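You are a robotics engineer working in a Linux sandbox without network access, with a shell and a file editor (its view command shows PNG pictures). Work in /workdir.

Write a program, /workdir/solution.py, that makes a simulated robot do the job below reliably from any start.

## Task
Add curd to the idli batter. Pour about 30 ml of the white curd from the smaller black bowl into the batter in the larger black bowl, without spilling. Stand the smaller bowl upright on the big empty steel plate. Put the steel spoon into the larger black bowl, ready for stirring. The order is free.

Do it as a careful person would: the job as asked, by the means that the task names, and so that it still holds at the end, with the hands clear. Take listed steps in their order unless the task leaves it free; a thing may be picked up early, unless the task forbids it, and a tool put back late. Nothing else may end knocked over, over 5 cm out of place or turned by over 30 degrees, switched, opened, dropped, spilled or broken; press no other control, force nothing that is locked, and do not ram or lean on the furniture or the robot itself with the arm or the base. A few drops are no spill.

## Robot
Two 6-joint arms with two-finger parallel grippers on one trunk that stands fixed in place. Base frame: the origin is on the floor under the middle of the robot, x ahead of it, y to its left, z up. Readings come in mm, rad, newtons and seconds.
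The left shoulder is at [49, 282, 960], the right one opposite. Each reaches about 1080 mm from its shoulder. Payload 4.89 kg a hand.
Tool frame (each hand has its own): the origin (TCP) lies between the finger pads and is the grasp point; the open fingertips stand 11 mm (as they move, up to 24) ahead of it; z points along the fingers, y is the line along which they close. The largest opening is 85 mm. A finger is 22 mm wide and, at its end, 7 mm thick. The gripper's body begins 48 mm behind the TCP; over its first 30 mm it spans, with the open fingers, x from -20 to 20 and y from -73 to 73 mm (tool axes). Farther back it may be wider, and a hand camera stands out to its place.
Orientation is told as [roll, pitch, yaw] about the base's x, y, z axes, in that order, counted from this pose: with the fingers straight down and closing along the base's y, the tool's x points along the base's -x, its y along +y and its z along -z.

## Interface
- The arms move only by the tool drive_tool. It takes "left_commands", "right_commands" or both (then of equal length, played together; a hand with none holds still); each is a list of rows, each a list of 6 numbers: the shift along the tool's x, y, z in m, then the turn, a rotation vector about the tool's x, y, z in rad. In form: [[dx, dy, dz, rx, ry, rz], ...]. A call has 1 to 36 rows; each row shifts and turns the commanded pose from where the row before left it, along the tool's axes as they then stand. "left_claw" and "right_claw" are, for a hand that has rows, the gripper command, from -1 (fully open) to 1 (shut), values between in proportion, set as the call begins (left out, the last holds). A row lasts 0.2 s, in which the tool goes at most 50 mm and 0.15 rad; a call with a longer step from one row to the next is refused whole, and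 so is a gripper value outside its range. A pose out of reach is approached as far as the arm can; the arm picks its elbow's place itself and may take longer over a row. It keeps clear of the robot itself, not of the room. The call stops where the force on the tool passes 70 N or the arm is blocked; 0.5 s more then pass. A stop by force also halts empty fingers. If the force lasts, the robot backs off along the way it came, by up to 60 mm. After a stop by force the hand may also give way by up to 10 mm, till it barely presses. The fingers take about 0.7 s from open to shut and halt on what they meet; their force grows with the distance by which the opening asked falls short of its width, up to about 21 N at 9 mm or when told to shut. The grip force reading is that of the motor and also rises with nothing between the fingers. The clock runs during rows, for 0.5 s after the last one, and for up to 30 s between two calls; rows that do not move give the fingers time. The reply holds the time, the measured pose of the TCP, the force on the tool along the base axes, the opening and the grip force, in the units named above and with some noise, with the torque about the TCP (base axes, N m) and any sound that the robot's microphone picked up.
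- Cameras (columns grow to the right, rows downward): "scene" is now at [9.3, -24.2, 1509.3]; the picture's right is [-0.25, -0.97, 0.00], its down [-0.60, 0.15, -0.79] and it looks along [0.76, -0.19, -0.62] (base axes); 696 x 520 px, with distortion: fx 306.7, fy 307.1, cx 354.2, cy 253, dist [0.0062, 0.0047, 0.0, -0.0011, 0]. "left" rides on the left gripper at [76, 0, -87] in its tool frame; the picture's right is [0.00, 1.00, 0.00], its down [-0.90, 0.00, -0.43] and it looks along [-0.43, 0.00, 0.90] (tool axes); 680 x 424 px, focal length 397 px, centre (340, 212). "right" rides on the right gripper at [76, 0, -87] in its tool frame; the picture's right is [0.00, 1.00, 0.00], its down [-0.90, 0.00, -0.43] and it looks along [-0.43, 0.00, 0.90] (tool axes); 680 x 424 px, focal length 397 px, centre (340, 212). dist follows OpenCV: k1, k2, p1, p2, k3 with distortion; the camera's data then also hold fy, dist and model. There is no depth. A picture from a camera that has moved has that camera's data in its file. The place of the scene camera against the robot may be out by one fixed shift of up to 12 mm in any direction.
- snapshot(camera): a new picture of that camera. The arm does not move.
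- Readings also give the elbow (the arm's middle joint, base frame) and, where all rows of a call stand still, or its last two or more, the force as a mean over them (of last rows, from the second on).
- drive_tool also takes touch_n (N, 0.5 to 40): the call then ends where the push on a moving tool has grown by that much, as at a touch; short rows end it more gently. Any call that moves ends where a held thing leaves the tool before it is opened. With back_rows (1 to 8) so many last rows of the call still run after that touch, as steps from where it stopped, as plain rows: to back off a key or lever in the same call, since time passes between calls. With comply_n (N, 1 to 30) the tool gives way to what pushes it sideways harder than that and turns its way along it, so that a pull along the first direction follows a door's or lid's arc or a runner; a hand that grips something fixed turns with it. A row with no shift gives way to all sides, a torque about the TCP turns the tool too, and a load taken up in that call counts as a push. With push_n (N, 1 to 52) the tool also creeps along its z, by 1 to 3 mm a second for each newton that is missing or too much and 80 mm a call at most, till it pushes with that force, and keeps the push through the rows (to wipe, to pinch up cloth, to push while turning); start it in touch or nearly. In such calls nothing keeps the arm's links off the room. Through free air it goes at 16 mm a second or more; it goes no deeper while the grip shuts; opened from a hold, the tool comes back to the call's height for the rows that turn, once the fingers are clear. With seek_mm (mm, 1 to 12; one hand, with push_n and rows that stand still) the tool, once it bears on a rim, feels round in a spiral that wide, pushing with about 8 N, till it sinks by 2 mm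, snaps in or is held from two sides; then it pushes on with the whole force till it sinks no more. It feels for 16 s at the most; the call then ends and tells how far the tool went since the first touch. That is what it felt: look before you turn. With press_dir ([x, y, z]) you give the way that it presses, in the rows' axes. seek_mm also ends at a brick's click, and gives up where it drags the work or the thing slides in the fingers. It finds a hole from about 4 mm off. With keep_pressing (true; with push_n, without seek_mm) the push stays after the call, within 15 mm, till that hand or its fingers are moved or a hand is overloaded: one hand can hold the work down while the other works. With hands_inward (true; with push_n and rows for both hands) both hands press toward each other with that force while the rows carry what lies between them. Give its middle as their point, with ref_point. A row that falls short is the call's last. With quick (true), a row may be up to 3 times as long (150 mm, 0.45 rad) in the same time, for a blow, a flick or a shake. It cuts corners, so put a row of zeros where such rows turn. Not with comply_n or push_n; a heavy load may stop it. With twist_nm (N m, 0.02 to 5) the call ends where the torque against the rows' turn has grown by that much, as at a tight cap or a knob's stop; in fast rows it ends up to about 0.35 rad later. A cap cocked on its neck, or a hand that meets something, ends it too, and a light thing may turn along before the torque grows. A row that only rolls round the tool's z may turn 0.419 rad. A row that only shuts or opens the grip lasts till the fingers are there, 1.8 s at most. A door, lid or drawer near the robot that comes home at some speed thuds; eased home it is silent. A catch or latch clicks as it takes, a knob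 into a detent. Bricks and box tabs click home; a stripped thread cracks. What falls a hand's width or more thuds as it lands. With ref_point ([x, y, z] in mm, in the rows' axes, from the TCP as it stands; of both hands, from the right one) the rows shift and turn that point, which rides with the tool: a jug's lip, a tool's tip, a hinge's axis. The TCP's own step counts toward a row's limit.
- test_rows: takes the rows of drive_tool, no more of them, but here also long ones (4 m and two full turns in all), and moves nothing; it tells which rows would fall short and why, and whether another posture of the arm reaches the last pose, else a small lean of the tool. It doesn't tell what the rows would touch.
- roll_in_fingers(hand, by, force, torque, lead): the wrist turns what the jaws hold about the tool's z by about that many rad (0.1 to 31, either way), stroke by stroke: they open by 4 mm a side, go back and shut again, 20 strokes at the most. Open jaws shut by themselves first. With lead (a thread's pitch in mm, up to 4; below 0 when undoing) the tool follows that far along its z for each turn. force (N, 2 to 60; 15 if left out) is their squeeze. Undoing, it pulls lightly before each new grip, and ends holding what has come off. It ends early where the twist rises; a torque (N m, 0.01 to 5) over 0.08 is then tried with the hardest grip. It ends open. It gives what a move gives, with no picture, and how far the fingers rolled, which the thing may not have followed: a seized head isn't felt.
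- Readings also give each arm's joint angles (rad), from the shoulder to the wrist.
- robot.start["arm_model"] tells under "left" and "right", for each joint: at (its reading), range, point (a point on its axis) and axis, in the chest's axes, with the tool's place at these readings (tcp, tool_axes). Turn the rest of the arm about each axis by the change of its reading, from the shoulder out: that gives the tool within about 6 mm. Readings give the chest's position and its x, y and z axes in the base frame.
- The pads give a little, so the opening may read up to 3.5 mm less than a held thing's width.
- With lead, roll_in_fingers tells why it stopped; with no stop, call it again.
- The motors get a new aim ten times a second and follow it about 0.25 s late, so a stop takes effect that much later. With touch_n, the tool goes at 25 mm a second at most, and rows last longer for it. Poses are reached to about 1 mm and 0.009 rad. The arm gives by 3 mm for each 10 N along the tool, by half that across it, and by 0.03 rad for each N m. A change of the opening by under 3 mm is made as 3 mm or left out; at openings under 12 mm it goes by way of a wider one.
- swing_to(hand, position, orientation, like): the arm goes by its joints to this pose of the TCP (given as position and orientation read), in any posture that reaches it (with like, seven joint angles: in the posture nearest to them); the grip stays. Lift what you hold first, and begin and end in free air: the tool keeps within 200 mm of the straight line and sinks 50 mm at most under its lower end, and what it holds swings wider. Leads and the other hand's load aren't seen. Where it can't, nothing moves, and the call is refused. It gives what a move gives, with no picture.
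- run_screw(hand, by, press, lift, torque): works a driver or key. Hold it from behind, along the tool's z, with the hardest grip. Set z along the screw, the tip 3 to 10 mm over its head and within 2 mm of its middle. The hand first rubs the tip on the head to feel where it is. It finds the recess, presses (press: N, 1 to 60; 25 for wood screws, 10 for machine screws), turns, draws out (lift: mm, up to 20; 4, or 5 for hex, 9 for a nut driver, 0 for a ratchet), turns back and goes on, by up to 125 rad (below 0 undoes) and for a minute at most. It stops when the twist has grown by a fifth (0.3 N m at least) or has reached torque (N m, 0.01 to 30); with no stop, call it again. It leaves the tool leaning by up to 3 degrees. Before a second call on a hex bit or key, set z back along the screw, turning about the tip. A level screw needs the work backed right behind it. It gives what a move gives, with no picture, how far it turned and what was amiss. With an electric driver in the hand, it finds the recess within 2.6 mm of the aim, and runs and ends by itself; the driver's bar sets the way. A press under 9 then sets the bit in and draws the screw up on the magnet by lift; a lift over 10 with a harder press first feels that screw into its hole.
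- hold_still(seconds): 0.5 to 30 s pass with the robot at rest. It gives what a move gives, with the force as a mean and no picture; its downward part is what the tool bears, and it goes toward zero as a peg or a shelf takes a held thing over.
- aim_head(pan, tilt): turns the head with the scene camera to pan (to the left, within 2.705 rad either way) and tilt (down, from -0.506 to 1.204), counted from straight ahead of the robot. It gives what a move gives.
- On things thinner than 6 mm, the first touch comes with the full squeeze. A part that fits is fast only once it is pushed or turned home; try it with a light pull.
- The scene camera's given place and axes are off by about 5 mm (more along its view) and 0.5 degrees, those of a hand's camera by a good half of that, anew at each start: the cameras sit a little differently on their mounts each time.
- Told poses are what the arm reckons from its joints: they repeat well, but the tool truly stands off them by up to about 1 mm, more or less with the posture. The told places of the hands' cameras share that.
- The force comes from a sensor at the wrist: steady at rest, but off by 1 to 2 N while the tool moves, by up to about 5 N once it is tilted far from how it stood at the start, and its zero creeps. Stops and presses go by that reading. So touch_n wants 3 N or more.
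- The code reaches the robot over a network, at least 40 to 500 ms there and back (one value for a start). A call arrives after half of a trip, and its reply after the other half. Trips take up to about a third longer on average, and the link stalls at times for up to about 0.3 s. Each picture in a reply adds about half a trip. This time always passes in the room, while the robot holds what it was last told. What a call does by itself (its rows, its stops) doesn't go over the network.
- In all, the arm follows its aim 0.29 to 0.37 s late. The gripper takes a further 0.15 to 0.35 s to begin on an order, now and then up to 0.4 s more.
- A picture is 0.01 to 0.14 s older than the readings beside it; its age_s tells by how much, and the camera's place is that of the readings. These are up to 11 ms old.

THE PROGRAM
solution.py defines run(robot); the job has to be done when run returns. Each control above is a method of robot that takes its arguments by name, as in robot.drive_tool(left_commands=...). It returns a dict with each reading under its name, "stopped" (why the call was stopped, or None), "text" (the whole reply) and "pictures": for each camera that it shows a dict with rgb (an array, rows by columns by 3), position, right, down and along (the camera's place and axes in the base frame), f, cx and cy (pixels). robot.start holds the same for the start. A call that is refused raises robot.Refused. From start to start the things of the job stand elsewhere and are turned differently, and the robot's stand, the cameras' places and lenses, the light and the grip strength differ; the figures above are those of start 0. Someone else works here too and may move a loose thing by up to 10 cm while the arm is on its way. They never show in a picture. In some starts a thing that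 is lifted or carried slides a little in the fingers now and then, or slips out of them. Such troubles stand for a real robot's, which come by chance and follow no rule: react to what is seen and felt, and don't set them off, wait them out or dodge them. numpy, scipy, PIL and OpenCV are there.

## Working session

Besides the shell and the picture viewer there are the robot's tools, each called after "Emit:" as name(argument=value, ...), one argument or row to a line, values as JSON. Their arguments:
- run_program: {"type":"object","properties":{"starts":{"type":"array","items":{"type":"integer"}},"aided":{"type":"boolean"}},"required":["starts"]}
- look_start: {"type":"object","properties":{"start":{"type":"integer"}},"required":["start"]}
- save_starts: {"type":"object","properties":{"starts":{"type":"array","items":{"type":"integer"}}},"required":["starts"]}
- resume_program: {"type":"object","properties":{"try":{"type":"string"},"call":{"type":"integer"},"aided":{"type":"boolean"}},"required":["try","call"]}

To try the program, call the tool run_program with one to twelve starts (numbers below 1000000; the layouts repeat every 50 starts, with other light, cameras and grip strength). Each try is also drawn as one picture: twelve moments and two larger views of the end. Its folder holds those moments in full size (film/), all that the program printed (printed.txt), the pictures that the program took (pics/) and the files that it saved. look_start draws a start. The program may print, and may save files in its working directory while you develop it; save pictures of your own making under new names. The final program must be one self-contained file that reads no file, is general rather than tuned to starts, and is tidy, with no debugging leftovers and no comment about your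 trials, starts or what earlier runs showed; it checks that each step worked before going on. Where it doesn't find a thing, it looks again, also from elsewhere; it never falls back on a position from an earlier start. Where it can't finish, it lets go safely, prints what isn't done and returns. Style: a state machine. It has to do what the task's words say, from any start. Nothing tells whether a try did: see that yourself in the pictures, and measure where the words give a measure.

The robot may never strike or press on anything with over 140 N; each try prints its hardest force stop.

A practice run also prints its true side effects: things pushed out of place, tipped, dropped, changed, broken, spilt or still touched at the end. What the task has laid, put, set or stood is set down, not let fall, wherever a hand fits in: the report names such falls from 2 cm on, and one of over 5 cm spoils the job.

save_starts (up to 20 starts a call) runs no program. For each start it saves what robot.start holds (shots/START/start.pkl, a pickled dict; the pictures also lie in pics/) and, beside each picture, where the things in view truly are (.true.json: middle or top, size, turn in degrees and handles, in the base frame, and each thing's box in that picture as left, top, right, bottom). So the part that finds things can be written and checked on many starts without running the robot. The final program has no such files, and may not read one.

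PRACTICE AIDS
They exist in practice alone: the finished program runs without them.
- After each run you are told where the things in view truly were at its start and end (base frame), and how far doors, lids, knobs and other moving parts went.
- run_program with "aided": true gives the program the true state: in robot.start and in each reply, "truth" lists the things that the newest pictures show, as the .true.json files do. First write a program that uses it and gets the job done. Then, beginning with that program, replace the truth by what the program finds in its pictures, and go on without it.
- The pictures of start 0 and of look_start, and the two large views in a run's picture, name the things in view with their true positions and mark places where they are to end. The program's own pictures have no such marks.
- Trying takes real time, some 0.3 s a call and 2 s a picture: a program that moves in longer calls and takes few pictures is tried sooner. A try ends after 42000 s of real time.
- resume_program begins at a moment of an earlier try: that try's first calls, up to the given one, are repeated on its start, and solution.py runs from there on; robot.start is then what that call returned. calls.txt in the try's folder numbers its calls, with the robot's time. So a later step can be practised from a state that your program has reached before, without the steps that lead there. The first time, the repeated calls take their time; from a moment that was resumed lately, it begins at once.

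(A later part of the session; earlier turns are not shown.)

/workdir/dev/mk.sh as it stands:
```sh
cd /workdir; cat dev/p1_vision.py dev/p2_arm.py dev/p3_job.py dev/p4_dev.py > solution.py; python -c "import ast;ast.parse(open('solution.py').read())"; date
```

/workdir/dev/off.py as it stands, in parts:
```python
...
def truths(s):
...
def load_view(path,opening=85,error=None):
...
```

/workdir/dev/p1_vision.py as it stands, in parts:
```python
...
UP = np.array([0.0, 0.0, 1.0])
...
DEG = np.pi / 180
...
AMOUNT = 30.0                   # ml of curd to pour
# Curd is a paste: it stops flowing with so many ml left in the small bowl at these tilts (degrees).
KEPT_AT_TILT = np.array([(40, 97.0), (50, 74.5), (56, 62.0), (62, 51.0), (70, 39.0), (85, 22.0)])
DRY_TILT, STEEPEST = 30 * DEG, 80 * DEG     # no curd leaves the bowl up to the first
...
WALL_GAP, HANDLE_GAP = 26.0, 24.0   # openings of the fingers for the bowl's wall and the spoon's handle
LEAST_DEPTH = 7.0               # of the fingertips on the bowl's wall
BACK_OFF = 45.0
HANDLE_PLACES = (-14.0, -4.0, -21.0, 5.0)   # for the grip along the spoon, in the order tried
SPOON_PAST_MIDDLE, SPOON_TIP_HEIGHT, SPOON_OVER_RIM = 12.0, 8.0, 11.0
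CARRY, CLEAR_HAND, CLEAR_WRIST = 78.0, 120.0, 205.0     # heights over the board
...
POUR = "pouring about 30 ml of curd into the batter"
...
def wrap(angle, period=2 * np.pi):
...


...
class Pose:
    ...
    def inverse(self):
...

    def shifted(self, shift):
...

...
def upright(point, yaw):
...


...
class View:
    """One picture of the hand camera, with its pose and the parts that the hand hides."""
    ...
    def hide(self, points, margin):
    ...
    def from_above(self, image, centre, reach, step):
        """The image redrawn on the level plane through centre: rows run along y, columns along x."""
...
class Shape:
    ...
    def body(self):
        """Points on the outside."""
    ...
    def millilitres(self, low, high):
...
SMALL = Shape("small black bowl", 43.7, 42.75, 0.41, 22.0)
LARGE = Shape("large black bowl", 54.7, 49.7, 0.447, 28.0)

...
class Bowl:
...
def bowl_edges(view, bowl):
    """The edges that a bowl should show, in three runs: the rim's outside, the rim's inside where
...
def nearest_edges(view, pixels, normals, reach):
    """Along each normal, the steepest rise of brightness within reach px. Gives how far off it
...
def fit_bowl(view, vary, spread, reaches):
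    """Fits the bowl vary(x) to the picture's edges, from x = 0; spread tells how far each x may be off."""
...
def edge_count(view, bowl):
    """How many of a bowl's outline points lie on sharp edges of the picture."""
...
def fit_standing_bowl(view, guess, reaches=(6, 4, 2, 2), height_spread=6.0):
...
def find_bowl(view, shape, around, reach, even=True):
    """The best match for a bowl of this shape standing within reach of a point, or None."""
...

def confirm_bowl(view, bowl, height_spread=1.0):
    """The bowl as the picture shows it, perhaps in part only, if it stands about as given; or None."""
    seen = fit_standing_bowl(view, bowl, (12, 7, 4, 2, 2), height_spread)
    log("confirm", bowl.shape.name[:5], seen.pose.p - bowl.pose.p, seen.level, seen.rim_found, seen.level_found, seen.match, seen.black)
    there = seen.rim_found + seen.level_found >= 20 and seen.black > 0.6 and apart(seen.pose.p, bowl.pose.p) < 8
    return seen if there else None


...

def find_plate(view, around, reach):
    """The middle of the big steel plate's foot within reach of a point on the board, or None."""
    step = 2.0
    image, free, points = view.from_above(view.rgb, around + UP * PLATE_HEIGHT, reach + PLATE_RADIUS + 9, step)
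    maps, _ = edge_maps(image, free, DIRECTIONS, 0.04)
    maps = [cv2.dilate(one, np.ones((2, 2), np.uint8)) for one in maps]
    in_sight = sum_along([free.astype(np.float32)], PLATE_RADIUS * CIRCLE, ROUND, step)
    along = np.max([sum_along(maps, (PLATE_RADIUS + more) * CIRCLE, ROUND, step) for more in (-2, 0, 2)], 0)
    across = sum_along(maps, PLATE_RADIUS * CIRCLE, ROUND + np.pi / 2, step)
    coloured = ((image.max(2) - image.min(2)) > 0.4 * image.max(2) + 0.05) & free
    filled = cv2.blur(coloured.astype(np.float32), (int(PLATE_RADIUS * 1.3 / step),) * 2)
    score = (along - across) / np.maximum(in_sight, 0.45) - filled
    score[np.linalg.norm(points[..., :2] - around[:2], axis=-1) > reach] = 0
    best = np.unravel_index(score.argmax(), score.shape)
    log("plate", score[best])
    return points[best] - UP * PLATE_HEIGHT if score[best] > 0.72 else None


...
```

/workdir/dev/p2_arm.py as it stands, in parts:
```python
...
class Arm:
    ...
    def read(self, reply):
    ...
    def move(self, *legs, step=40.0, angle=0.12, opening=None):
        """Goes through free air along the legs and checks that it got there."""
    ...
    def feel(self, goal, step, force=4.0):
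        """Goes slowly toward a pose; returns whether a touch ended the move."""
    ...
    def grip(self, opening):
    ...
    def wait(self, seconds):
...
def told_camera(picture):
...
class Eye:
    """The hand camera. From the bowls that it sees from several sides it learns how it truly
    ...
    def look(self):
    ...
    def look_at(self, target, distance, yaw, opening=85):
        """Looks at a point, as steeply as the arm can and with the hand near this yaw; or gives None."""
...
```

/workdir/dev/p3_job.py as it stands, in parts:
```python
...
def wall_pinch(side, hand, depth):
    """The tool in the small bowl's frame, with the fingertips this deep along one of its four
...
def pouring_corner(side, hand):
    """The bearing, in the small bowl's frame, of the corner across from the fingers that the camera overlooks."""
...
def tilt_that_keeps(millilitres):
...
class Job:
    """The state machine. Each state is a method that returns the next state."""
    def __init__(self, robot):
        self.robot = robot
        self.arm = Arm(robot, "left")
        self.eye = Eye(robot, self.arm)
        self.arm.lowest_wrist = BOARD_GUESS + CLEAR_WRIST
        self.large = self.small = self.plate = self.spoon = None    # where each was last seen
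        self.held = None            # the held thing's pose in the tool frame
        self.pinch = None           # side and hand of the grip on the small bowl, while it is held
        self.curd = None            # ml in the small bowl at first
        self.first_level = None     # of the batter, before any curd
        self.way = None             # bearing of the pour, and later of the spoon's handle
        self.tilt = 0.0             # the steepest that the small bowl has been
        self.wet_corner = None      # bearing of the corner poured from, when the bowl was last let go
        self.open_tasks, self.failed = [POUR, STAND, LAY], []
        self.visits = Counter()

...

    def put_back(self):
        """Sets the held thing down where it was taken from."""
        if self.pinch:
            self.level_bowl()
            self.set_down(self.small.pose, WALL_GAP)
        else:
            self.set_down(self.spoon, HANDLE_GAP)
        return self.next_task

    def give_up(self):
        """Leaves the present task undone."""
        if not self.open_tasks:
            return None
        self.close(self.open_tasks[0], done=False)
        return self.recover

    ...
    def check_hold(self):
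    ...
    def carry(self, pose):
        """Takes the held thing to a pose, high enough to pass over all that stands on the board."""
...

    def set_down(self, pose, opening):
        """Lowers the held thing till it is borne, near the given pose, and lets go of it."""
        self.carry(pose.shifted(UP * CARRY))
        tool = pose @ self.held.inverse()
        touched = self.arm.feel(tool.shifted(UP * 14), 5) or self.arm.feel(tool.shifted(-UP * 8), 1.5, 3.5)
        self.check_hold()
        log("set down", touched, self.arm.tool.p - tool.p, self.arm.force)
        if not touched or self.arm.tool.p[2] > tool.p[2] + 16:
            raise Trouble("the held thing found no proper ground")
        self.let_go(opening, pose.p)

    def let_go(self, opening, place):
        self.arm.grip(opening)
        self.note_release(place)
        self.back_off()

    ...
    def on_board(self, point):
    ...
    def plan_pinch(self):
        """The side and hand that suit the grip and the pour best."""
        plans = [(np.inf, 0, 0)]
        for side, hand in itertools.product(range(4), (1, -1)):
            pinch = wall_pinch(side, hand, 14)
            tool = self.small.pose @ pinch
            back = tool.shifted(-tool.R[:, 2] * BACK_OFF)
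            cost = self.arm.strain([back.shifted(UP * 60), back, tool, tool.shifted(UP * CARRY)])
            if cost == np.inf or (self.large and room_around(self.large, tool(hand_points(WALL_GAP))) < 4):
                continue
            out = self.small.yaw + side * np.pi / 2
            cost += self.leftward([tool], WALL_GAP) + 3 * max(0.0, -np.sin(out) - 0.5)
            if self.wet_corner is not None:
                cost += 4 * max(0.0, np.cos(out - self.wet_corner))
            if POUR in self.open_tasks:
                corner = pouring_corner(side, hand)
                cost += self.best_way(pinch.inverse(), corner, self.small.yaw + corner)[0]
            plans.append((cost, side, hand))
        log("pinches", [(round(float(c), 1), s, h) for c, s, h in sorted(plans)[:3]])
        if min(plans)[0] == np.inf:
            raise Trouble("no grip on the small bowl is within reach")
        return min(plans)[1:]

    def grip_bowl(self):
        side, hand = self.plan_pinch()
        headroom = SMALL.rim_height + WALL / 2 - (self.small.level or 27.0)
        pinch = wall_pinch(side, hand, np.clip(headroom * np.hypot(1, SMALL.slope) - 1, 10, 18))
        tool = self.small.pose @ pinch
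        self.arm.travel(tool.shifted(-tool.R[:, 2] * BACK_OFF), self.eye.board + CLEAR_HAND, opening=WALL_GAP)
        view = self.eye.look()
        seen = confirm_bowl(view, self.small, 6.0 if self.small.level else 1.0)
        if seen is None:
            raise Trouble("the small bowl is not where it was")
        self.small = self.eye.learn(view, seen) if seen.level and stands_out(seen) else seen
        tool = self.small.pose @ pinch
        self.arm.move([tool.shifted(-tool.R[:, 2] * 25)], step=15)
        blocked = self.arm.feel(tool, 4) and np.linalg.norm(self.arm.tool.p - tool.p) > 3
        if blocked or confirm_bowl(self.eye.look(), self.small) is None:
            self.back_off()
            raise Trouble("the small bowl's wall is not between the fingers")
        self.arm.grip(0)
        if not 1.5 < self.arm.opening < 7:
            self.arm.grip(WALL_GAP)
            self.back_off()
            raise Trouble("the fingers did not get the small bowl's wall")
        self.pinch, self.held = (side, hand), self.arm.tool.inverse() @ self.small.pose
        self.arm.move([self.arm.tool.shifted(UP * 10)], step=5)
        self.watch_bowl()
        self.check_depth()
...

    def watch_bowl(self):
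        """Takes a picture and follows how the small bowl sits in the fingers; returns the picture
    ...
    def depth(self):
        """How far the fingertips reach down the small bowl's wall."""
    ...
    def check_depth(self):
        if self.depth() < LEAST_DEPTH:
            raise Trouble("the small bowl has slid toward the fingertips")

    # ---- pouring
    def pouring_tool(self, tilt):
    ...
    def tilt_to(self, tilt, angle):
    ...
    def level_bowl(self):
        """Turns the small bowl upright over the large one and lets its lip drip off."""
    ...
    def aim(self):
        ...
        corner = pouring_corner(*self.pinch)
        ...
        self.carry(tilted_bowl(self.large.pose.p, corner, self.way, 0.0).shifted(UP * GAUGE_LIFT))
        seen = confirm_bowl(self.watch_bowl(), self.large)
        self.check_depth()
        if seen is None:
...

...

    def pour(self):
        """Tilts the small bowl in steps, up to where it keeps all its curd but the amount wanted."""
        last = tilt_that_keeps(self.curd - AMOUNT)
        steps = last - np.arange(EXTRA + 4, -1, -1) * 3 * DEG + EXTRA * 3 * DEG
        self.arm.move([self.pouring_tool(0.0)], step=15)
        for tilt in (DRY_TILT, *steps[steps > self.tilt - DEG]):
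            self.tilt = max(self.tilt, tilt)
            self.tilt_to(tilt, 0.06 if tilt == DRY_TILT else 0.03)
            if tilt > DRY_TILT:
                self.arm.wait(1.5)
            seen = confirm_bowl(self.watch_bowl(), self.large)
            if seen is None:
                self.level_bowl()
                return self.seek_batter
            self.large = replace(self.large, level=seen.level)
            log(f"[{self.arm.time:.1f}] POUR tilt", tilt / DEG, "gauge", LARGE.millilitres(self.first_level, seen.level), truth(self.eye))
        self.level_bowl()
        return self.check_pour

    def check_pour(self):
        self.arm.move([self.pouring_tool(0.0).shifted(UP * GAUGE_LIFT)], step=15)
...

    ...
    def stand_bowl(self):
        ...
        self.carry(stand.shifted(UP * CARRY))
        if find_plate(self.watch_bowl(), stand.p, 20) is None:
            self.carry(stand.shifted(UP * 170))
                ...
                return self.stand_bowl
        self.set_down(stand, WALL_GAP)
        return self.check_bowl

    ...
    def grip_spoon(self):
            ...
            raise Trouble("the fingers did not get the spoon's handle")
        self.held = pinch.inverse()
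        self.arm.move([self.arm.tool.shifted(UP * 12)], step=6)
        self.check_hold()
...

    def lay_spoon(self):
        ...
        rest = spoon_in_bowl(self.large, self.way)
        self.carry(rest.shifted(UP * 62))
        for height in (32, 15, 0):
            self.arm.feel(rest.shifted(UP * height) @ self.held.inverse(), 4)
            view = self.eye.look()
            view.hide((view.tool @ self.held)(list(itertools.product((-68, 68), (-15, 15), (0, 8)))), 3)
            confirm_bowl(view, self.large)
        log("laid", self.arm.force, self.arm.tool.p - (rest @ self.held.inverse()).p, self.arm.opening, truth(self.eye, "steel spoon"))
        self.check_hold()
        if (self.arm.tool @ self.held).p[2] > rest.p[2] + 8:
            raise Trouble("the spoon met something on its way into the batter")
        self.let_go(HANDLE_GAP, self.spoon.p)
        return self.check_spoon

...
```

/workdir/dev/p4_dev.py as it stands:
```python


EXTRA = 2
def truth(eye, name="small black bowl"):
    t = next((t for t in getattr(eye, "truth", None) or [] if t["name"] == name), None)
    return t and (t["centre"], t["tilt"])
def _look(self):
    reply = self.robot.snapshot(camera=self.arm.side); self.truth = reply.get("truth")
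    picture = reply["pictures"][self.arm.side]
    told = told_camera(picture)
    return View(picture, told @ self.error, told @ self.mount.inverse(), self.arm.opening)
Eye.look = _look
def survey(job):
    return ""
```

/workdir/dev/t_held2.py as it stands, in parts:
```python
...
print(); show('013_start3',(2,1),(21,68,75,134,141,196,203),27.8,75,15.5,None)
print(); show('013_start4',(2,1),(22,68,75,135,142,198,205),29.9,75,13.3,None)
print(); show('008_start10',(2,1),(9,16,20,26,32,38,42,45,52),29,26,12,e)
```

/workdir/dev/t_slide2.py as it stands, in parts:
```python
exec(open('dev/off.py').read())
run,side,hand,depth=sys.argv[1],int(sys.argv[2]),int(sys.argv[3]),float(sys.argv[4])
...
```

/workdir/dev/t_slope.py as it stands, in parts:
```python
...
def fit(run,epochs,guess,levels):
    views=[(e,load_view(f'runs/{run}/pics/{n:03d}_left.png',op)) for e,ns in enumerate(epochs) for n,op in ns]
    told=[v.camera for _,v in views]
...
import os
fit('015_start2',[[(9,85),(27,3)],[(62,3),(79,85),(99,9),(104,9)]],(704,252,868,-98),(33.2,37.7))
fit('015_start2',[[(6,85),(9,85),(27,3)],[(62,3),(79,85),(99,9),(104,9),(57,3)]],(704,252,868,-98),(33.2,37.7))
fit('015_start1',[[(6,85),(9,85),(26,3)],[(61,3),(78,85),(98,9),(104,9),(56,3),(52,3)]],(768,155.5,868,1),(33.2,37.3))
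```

View /workdir/m.png

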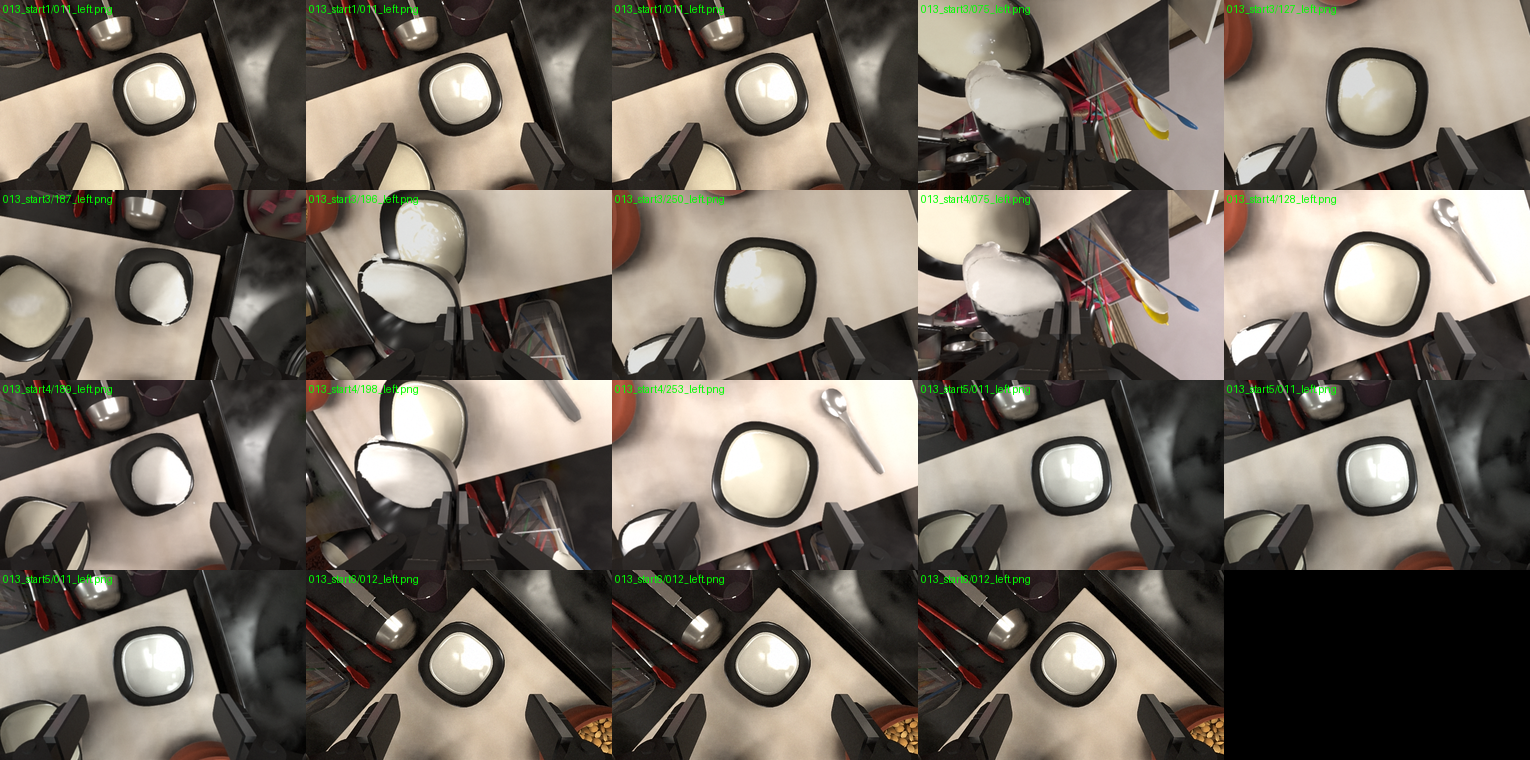

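```bash
cd /workdir && ls runs/017_start4/pics | grep left.png | tr '\n' ' '; cat > dev/t_diff.py <<'EOF'
exec(open('dev/off.py').read())
log=lambda *a:None
run='017_start4'; ns=[24,34,45,55,66,76,86,96,106,116]
import os
ns=[n if os.path.exists(f'runs/{run}/pics/{n:03d}_left.png') else n+1 if os.path.exists(f'runs/{run}/pics/{n+1:03d}_left.png') else n-1 for n in ns]
held=wall_pinch(2,-1,14.2).inverse(); out=[]; base=None
for n in ns:
    v=load_view(f'runs/{run}/pics/{n:03d}_left.png',2.5); v.hide((v.tool@held)(SMALL.body()),12)
    if base is None: base=fit_standing_bowl(v,Bowl(LARGE,upright((738,247,868),53*DEG),33.3),(12,7,4,2,2),1.0)
    c=[(edge_count(v,replace(base,level=l)),l) for l in np.arange(31,46,.25)]
    l=max(c)[1]
    b=fit_bowl(v,lambda x:Bowl(LARGE,base.pose.shifted(x[:3]),l+x[3]),(.3,.3,.05,3),(3,2,2))
    p,nr,s=bowl_edges(v,b); o,cl,f=nearest_edges(v,p,nr,3); u=(s&cl&f)[240:]
    print(n,'level %.2f'%b.level,'ml %.1f'%LARGE.millilitres(base.level,b.level),b.pose.p-base.pose.p,b.rim_found,b.level_found,'rms %.2f'%o[240:][u].std())
    im=(v.rgb[:,:,::-1]*255).astype(np.uint8)[0:170,290:540]; im=cv2.resize(im,None,fx=1.5,fy=1.5,interpolation=cv2.INTER_CUBIC); cv2.putText(im,str(n),(5,20),0,.7,(255,0,0),2); out.append(im)
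while len(out)%4: out.append(out[0]*0)
cv2.imwrite('m.png',np.vstack([np.hstack(out[k:k+4]) for k in range(0,len(out),4)]))
EOF
python dev/t_diff.py
```

```text
000_left.png 004_left.png 006_left.png 009_left.png 012_left.png 015_left.png 018_left.png 022_left.png 025_left.png 031_left.png 035_left.png 042_left.png 045_left.png 052_left.png 055_left.png 062_left.png 066_left.png 073_left.png 076_left.png 083_left.png 086_left.png 092_left.png 096_left.png 102_left.png 106_left.png 113_left.png 116_left.png 124_left.png 127_left.png 25 level 33.37 ml 0.0 [-0. -0. -0.] 54 38 rms 1.15
35 level 33.42 ml 0.4 [-0.04  0.17 -0.01] 53 37 rms 1.02
45 level 33.41 ml 0.3 [ 0.13  0.3  -0.  ] 52 37 rms 1.03
55 level 33.50 ml 1.0 [0.26 0.4  0.01] 52 38 rms 1.01
66 level 35.70 ml 17.6 [-0.07  0.26 -0.  ] 54 49 rms 0.35
76 level 34.98 ml 12.1 [0.05 0.23 0.01] 54 30 rms 1.16
86 level 36.04 ml 20.1 [0.15 0.35 0.01] 53 47 rms 0.28
96 level 39.26 ml 45.8 [-0.02  0.08  0.  ] 52 40 rms 0.14
106 level 41.50 ml 64.6 [-0.01  0.28 -0.  ] 53 32 rms 0.64
116 level 42.98 ml 77.4 [ 0.14  0.04 -0.  ] 54 34 rms 0.29
```

View /workdir/m.png

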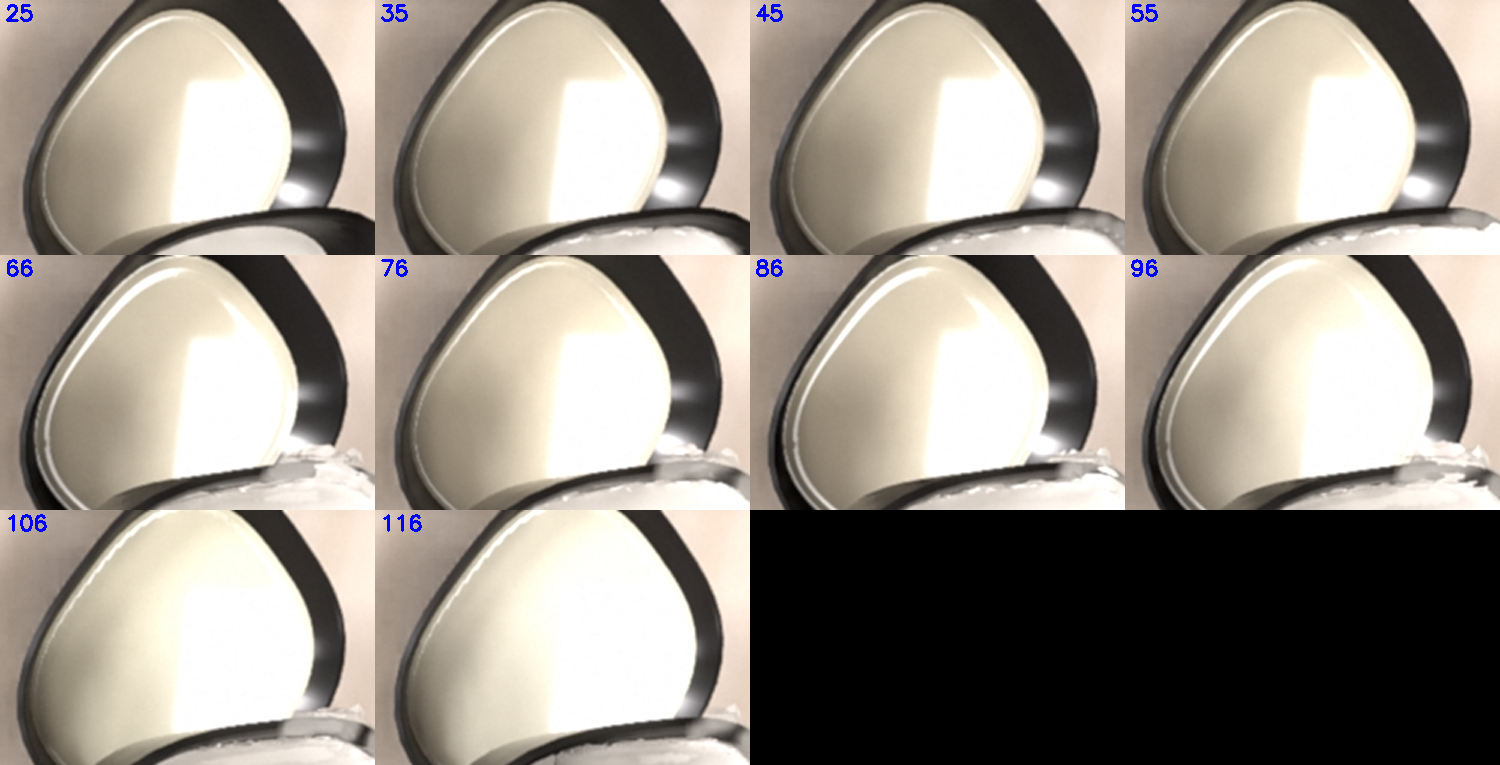

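```bash
cd /workdir && cat > dev/t_tops.py <<'EOF'
exec(open('dev/off.py').read())
log=lambda *a:None
out=[]
items=[('015_start1',9),('015_start1',78),('015_start1',134),('015_start2',9),('015_start2',79),
('013_start4',6),('013_start4',128),('013_start4',190),('013_start4',253),('017_start4',124),
('017_start5',6),('017_start5',86),('016_start1',6),('016_start1',36),('016_start2',36)]
import os
for run,n in items:
    while not os.path.exists(f'runs/{run}/pics/{n:03d}_left.png'): n+=1
    v=load_view(f'runs/{run}/pics/{n:03d}_left.png',85)
    T=truths(int(run.split('start')[1]))['large black bowl']; c=np.array([*T['centre'][:2],868.])
    b=find_bowl(v,LARGE,c,60)
    if b is None: print(run,n,None); continue
    img,_,_=v.from_above(v.rgb,b.pose.p+UP*b.level,56,0.3)
    im=(img[:,:,::-1].clip(0,1)**1.5*255).astype(np.uint8).copy(); cv2.putText(im,f'{run} {n} {b.level:.2f}',(5,20),0,.55,(0,200,0),2); out.append(im)
    print(run,n,round(b.level,2))
while len(out)%4: out.append(out[0]*0)
cv2.imwrite('m.png',np.vstack([np.hstack(out[k:k+4]) for k in range(0,len(out),4)]))
EOF
python dev/t_tops.py
```

```text
015_start1 9 33.15
015_start1 78 37.27
015_start1 134 37.22
015_start2 9 33.17
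015_start2 79 37.66
013_start4 6 33.26
013_start4 128 35.86
013_start4 191 37.5
013_start4 253 39.01
017_start4 124 42.74
017_start5 6 33.26
017_start5 86 37.94
016_start1 6 33.17
016_start1 36 34.18
016_start2 36 34.3
```

View /workdir/m.png

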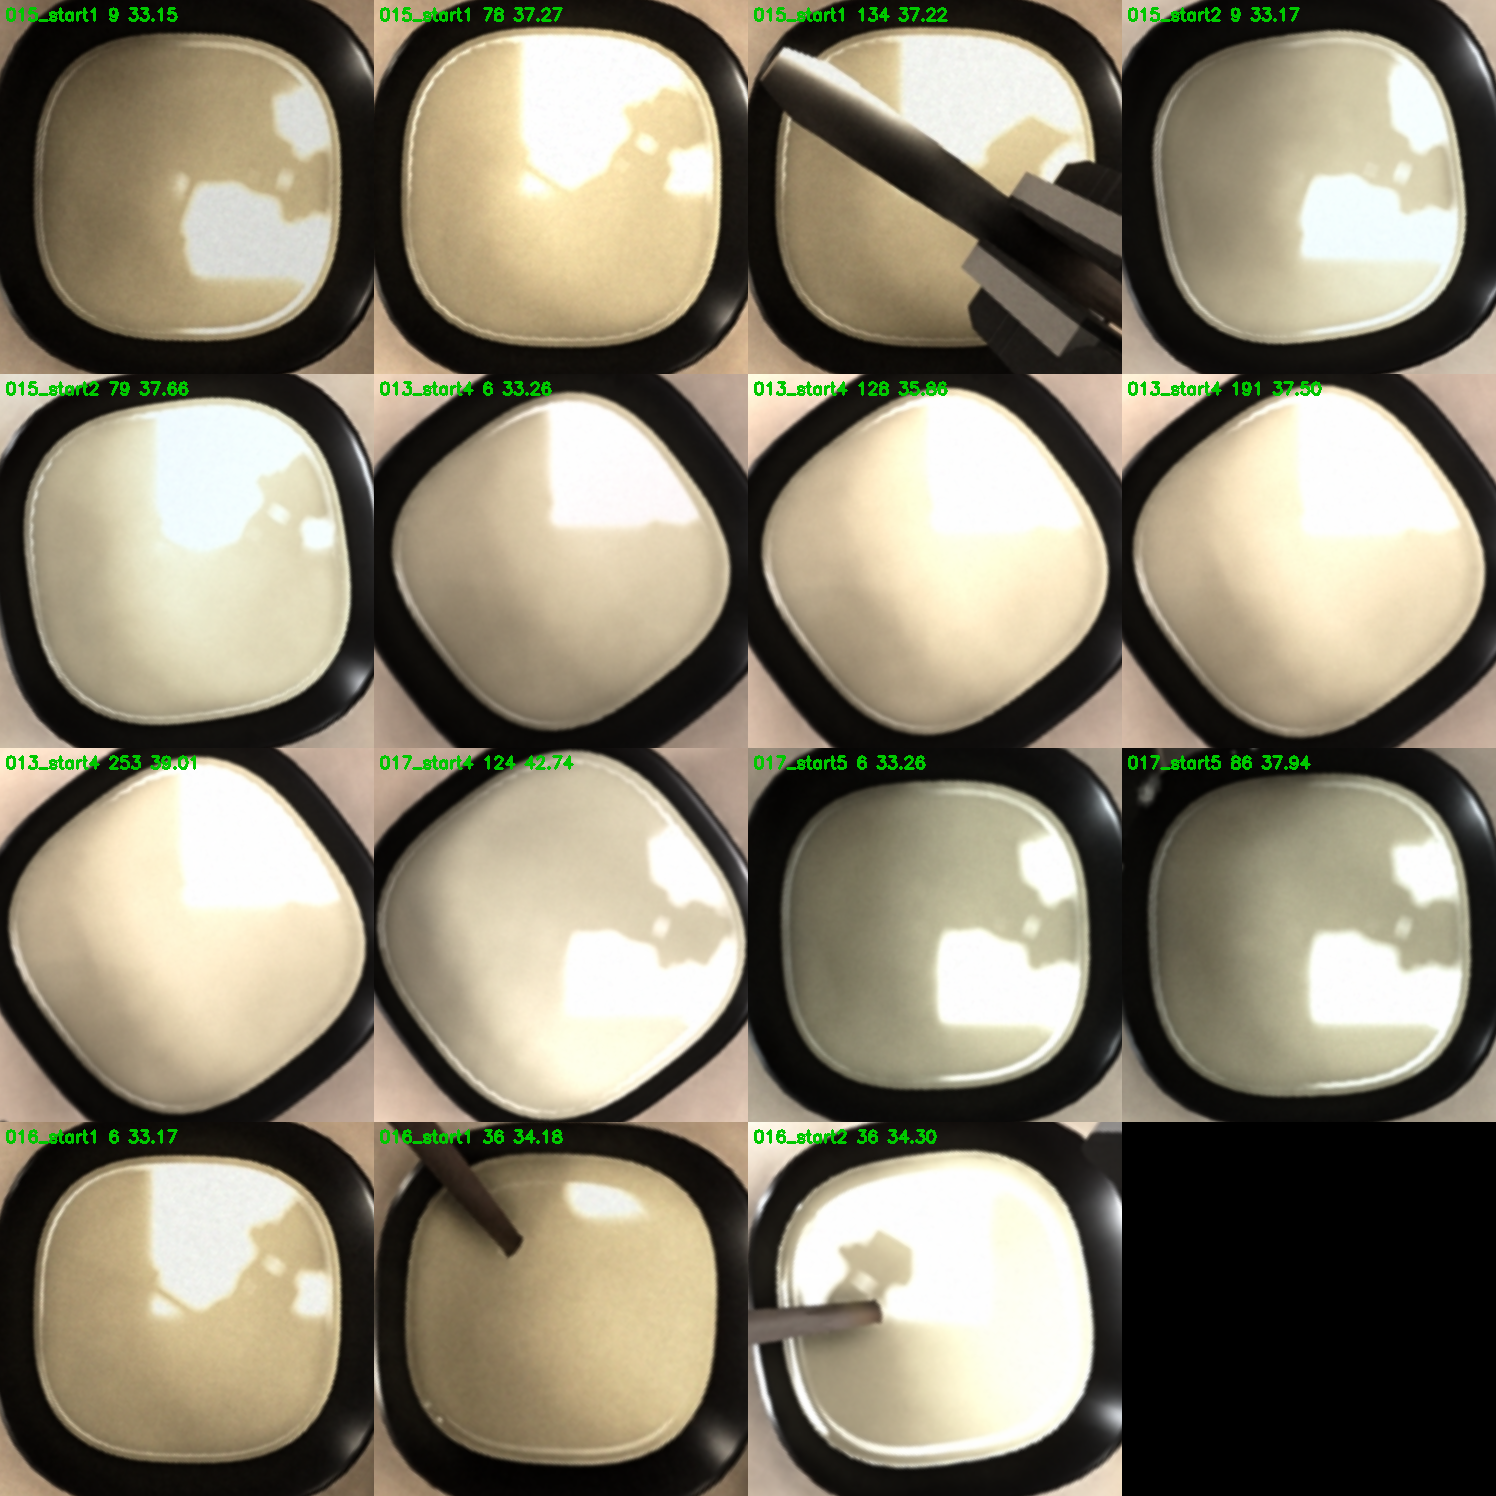

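```bash
cd /workdir && python - <<'EOF'
def sub(p,pairs):
    s=open(p).read()
    for a,b in pairs:
        assert s.count(a)==1,(s.count(a),a)
        s=s.replace(a,b)
    open(p,'w').write(s)
def between(p,a,b,new):
    s=open(p).read(); i=s.index(a); j=s.index(b,i); open(p,'w').write(s[:i]+new+s[j:])
V='dev/p1_vision.py'; J='dev/p3_job.py'
sub(V,[("[(40, 97.0), (50, 74.5), (56, 62.0), (62, 51.0), (70, 39.0), (85, 22.0)]","[(41, 95.0), (50, 75.0), (56, 62.5), (62, 52.5), (71, 43.0), (90, 30.0)]"),
("LEAST_DEPTH = 7.0               # of the fingertips on the bowl's wall\n",
 "DRY_DEPTHS, FIRM_DEPTH = (14.5, 20.0), 24.0     # of the fingertips on the bowl's wall\nLEAST_DEPTH = 12.0              # with less, the grip is renewed\n"),
("= 12.0, 8.0, 11.0","= 12.0, 7.0, 10.0"),
("def confirm_bowl(view, bowl, height_spread=1.0):","def confirm_bowl(view, bowl, height_spread=1.0, least_found=20):"),
("seen.rim_found + seen.level_found >= 20 and","seen.rim_found + seen.level_found >= least_found and"),
("def find_plate(view, around, reach):","def find_plate(view, around, reach, least_seen=0.45):"),
("np.maximum(in_sight, 0.45) - filled","np.maximum(in_sight, least_seen) - filled"),
('log("plate", score[best])','log("plate", score[best], in_sight[best])'),
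])
sub(J,[("        self.curd = None  ","        self.homes = []             # where the held thing may be set down for the time being\n        self.slippery = False       # whether the small bowl has slid in the fingers\n        self.curd = None  "),
("""            if self.wet_corner is not None:
                cost += 4 * max(0.0, np.cos(out - self.wet_corner))
            if POUR in self.open_tasks:
                corner = pouring_corner(side, hand)
""","""            corner = pouring_corner(side, hand)
            if self.wet_corner is not None:
                cost += 3 * abs(wrap(self.small.yaw + corner - self.wet_corner))
            if POUR in self.open_tasks:
"""),
("""        pinch = wall_pinch(side, hand, np.clip(headroom * np.hypot(1, SMALL.slope) - 1, 10, 18))
""","""        dry_depth = np.clip(headroom * np.hypot(1, SMALL.slope) - 0.5, *DRY_DEPTHS)
        pinch = wall_pinch(side, hand, FIRM_DEPTH if self.slippery else dry_depth)
"""),
("""        self.arm.move([self.arm.tool.shifted(UP * 10)], step=5)
""","""        self.homes = [self.small.pose]
        if self.plate is not None:
            self.homes.append(upright(self.on_board(self.plate), self.small.yaw))
        self.arm.move([self.arm.tool.shifted(UP * 10)], step=5)
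"""),
("""        if self.depth() < LEAST_DEPTH:
""","""        if self.depth() < LEAST_DEPTH:
            self.slippery = True
"""),
("        self.held = pinch.inverse()\n","        self.held, self.homes = pinch.inverse(), [self.spoon]\n"),
("        self.set_down(stand, WALL_GAP)\n","        self.set_down(stand)\n"),
("    def set_down(self, pose, opening):","    def set_down(self, pose):"),
("        self.let_go(opening, pose.p)\n","        self.let_go(pose.p)\n"),
("    def let_go(self, opening, place):\n        self.arm.grip(opening)\n","    def let_go(self, place):\n        self.arm.grip(WALL_GAP if self.pinch else HANDLE_GAP)\n"),
("        self.let_go(HANDLE_GAP, self.spoon.p)\n","        self.let_go(self.spoon.p)\n"),
("find_plate(self.watch_bowl(), stand.p, 20) is None","find_plate(self.watch_bowl(), stand.p, 20, least_seen=0.2) is None"),
])
between(J,"    def put_back","    def give_up",'''    def put_back(self):
        """Sets the held thing down where it was taken from. If that has failed, it tries the next
        place, and at last straight below."""
        home = self.homes.pop(0) if self.homes else None
        if self.pinch:
            self.level_bowl()
        if home:
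            self.set_down(home)
        else:
            here = (self.arm.tool @ self.held).p
            self.arm.feel(self.arm.tool.shifted(UP * (self.eye.board - 8 - here[2])), 3)
            self.let_go(self.on_board(here))
        return self.next_task

''')
between(J,"    def pour(self)","    def check_pour",'''    def pour(self):
        """Tilts the small bowl in one smooth move to where it keeps all its curd but the amount wanted."""
        self.arm.move([self.pouring_tool(0.0)], step=15)
        self.tilt = max(self.tilt, DRY_TILT)
        self.tilt_to(DRY_TILT, 0.06)
        view = self.watch_bowl()
        self.check_depth()
        if confirm_bowl(view, self.large) is None:
            self.level_bowl()
            return self.seek_batter
        self.tilt = tilt_that_keeps(self.curd - AMOUNT)
        self.tilt_to(self.tilt, max(0.015, (self.tilt - DRY_TILT) / 33))
        for _ in range(2):
            self.arm.wait(2)
            seen = confirm_bowl(self.watch_bowl(), replace(self.large, level=self.first_level + 3))
            log(f"[{self.arm.time:.1f}] POUR tilt", self.tilt / DEG, "gauge", seen and LARGE.millilitres(self.first_level, seen.level), truth(self.eye))
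        self.level_bowl()
        return self.check_pour

''')
between(J,"        self.carry(rest.shifted(UP * 62))","        self.let_go(self.spoon.p)",'''        self.carry(rest.shifted(UP * 62))
        tool = rest @ self.held.inverse()
        self.arm.feel(tool, 4)
        self.check_hold()
        view = self.eye.look()
        log("laid", self.arm.force, self.arm.tool.p - tool.p, self.arm.opening, truth(self.eye, "steel spoon"))
        view.hide((view.tool @ self.held)(list(itertools.product((-68, 68), (-15, 15), (0, 8)))), 3)
        if self.arm.tool.p[2] > tool.p[2] + 12 or confirm_bowl(view, self.large, least_found=8) is None:
            return self.seek_batter_with_spoon
''')
sub(J,[('''        seen = confirm_bowl(self.watch_bowl(), self.large)
        log("GAUGE"''','''        seen = confirm_bowl(self.watch_bowl(), replace(self.large, level=self.first_level + 3))
        log("GAUGE"''')])
open('dev/p4_dev.py','w').write('''

def truth(eye, name="small black bowl"):
    t = next((t for t in getattr(eye, "truth", None) or [] if t["name"] == name), None)
    return t and (t["centre"], t["tilt"])
def _look(self):
    reply = self.robot.snapshot(camera=self.arm.side); self.truth = reply.get("truth")
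    picture = reply["pictures"][self.arm.side]
    told = told_camera(picture)
    return View(picture, told @ self.error, told @ self.mount.inverse(), self.arm.opening)
Eye.look = _look
def survey(job):
    return ""
import builtins
_file = open("log.txt", "w")
def log(*words):
    builtins.print(*(np.round(w, 2) if isinstance(w, (float, np.ndarray, np.floating)) else w for w in words), file=_file, flush=True)
    if any(k in str(words[0]) for k in ("POUR", "GAUGE", "TOP", "curd")) and not str(words[0]).endswith("]"):
        builtins.print(*(np.round(w, 2) if isinstance(w, (float, np.ndarray, np.floating)) else w for w in words))
def print(*words):
    builtins.print(*words); builtins.print("!!", *words, file=_file, flush=True)
_finish = Job.finish
def finish(self):
    if self.small is not None:
        self.eye.look_at(self.small.pose.p + UP * 25, 170, 0.8)
    return _finish(self)
Job.finish = finish
''')
EOF
sh dev/mk.sh; python - <<'EOF'
import os; os.chdir('/workdir')
exec(open('dev/off.py').read())
T=truths(1); print({k:(v['centre'],v.get('size')) for k,v in T.items() if 'spoon' in k or 'caddy' in k or 'stirrer' in k or 'tumbler' in k or 'ladle' in k})
EOF
```

```text
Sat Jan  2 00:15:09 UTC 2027
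{'steel spoon': ([609.0, 135.0, 872.0], [135.0, 27.0, 7.0]), 'long spoon': ([643.0, 364.0, 880.0], [234.0, 29.0, 8.0]), 'drink stirrer': ([648.0, 369.0, 884.0], [262.0, 18.0, 6.0])}
```

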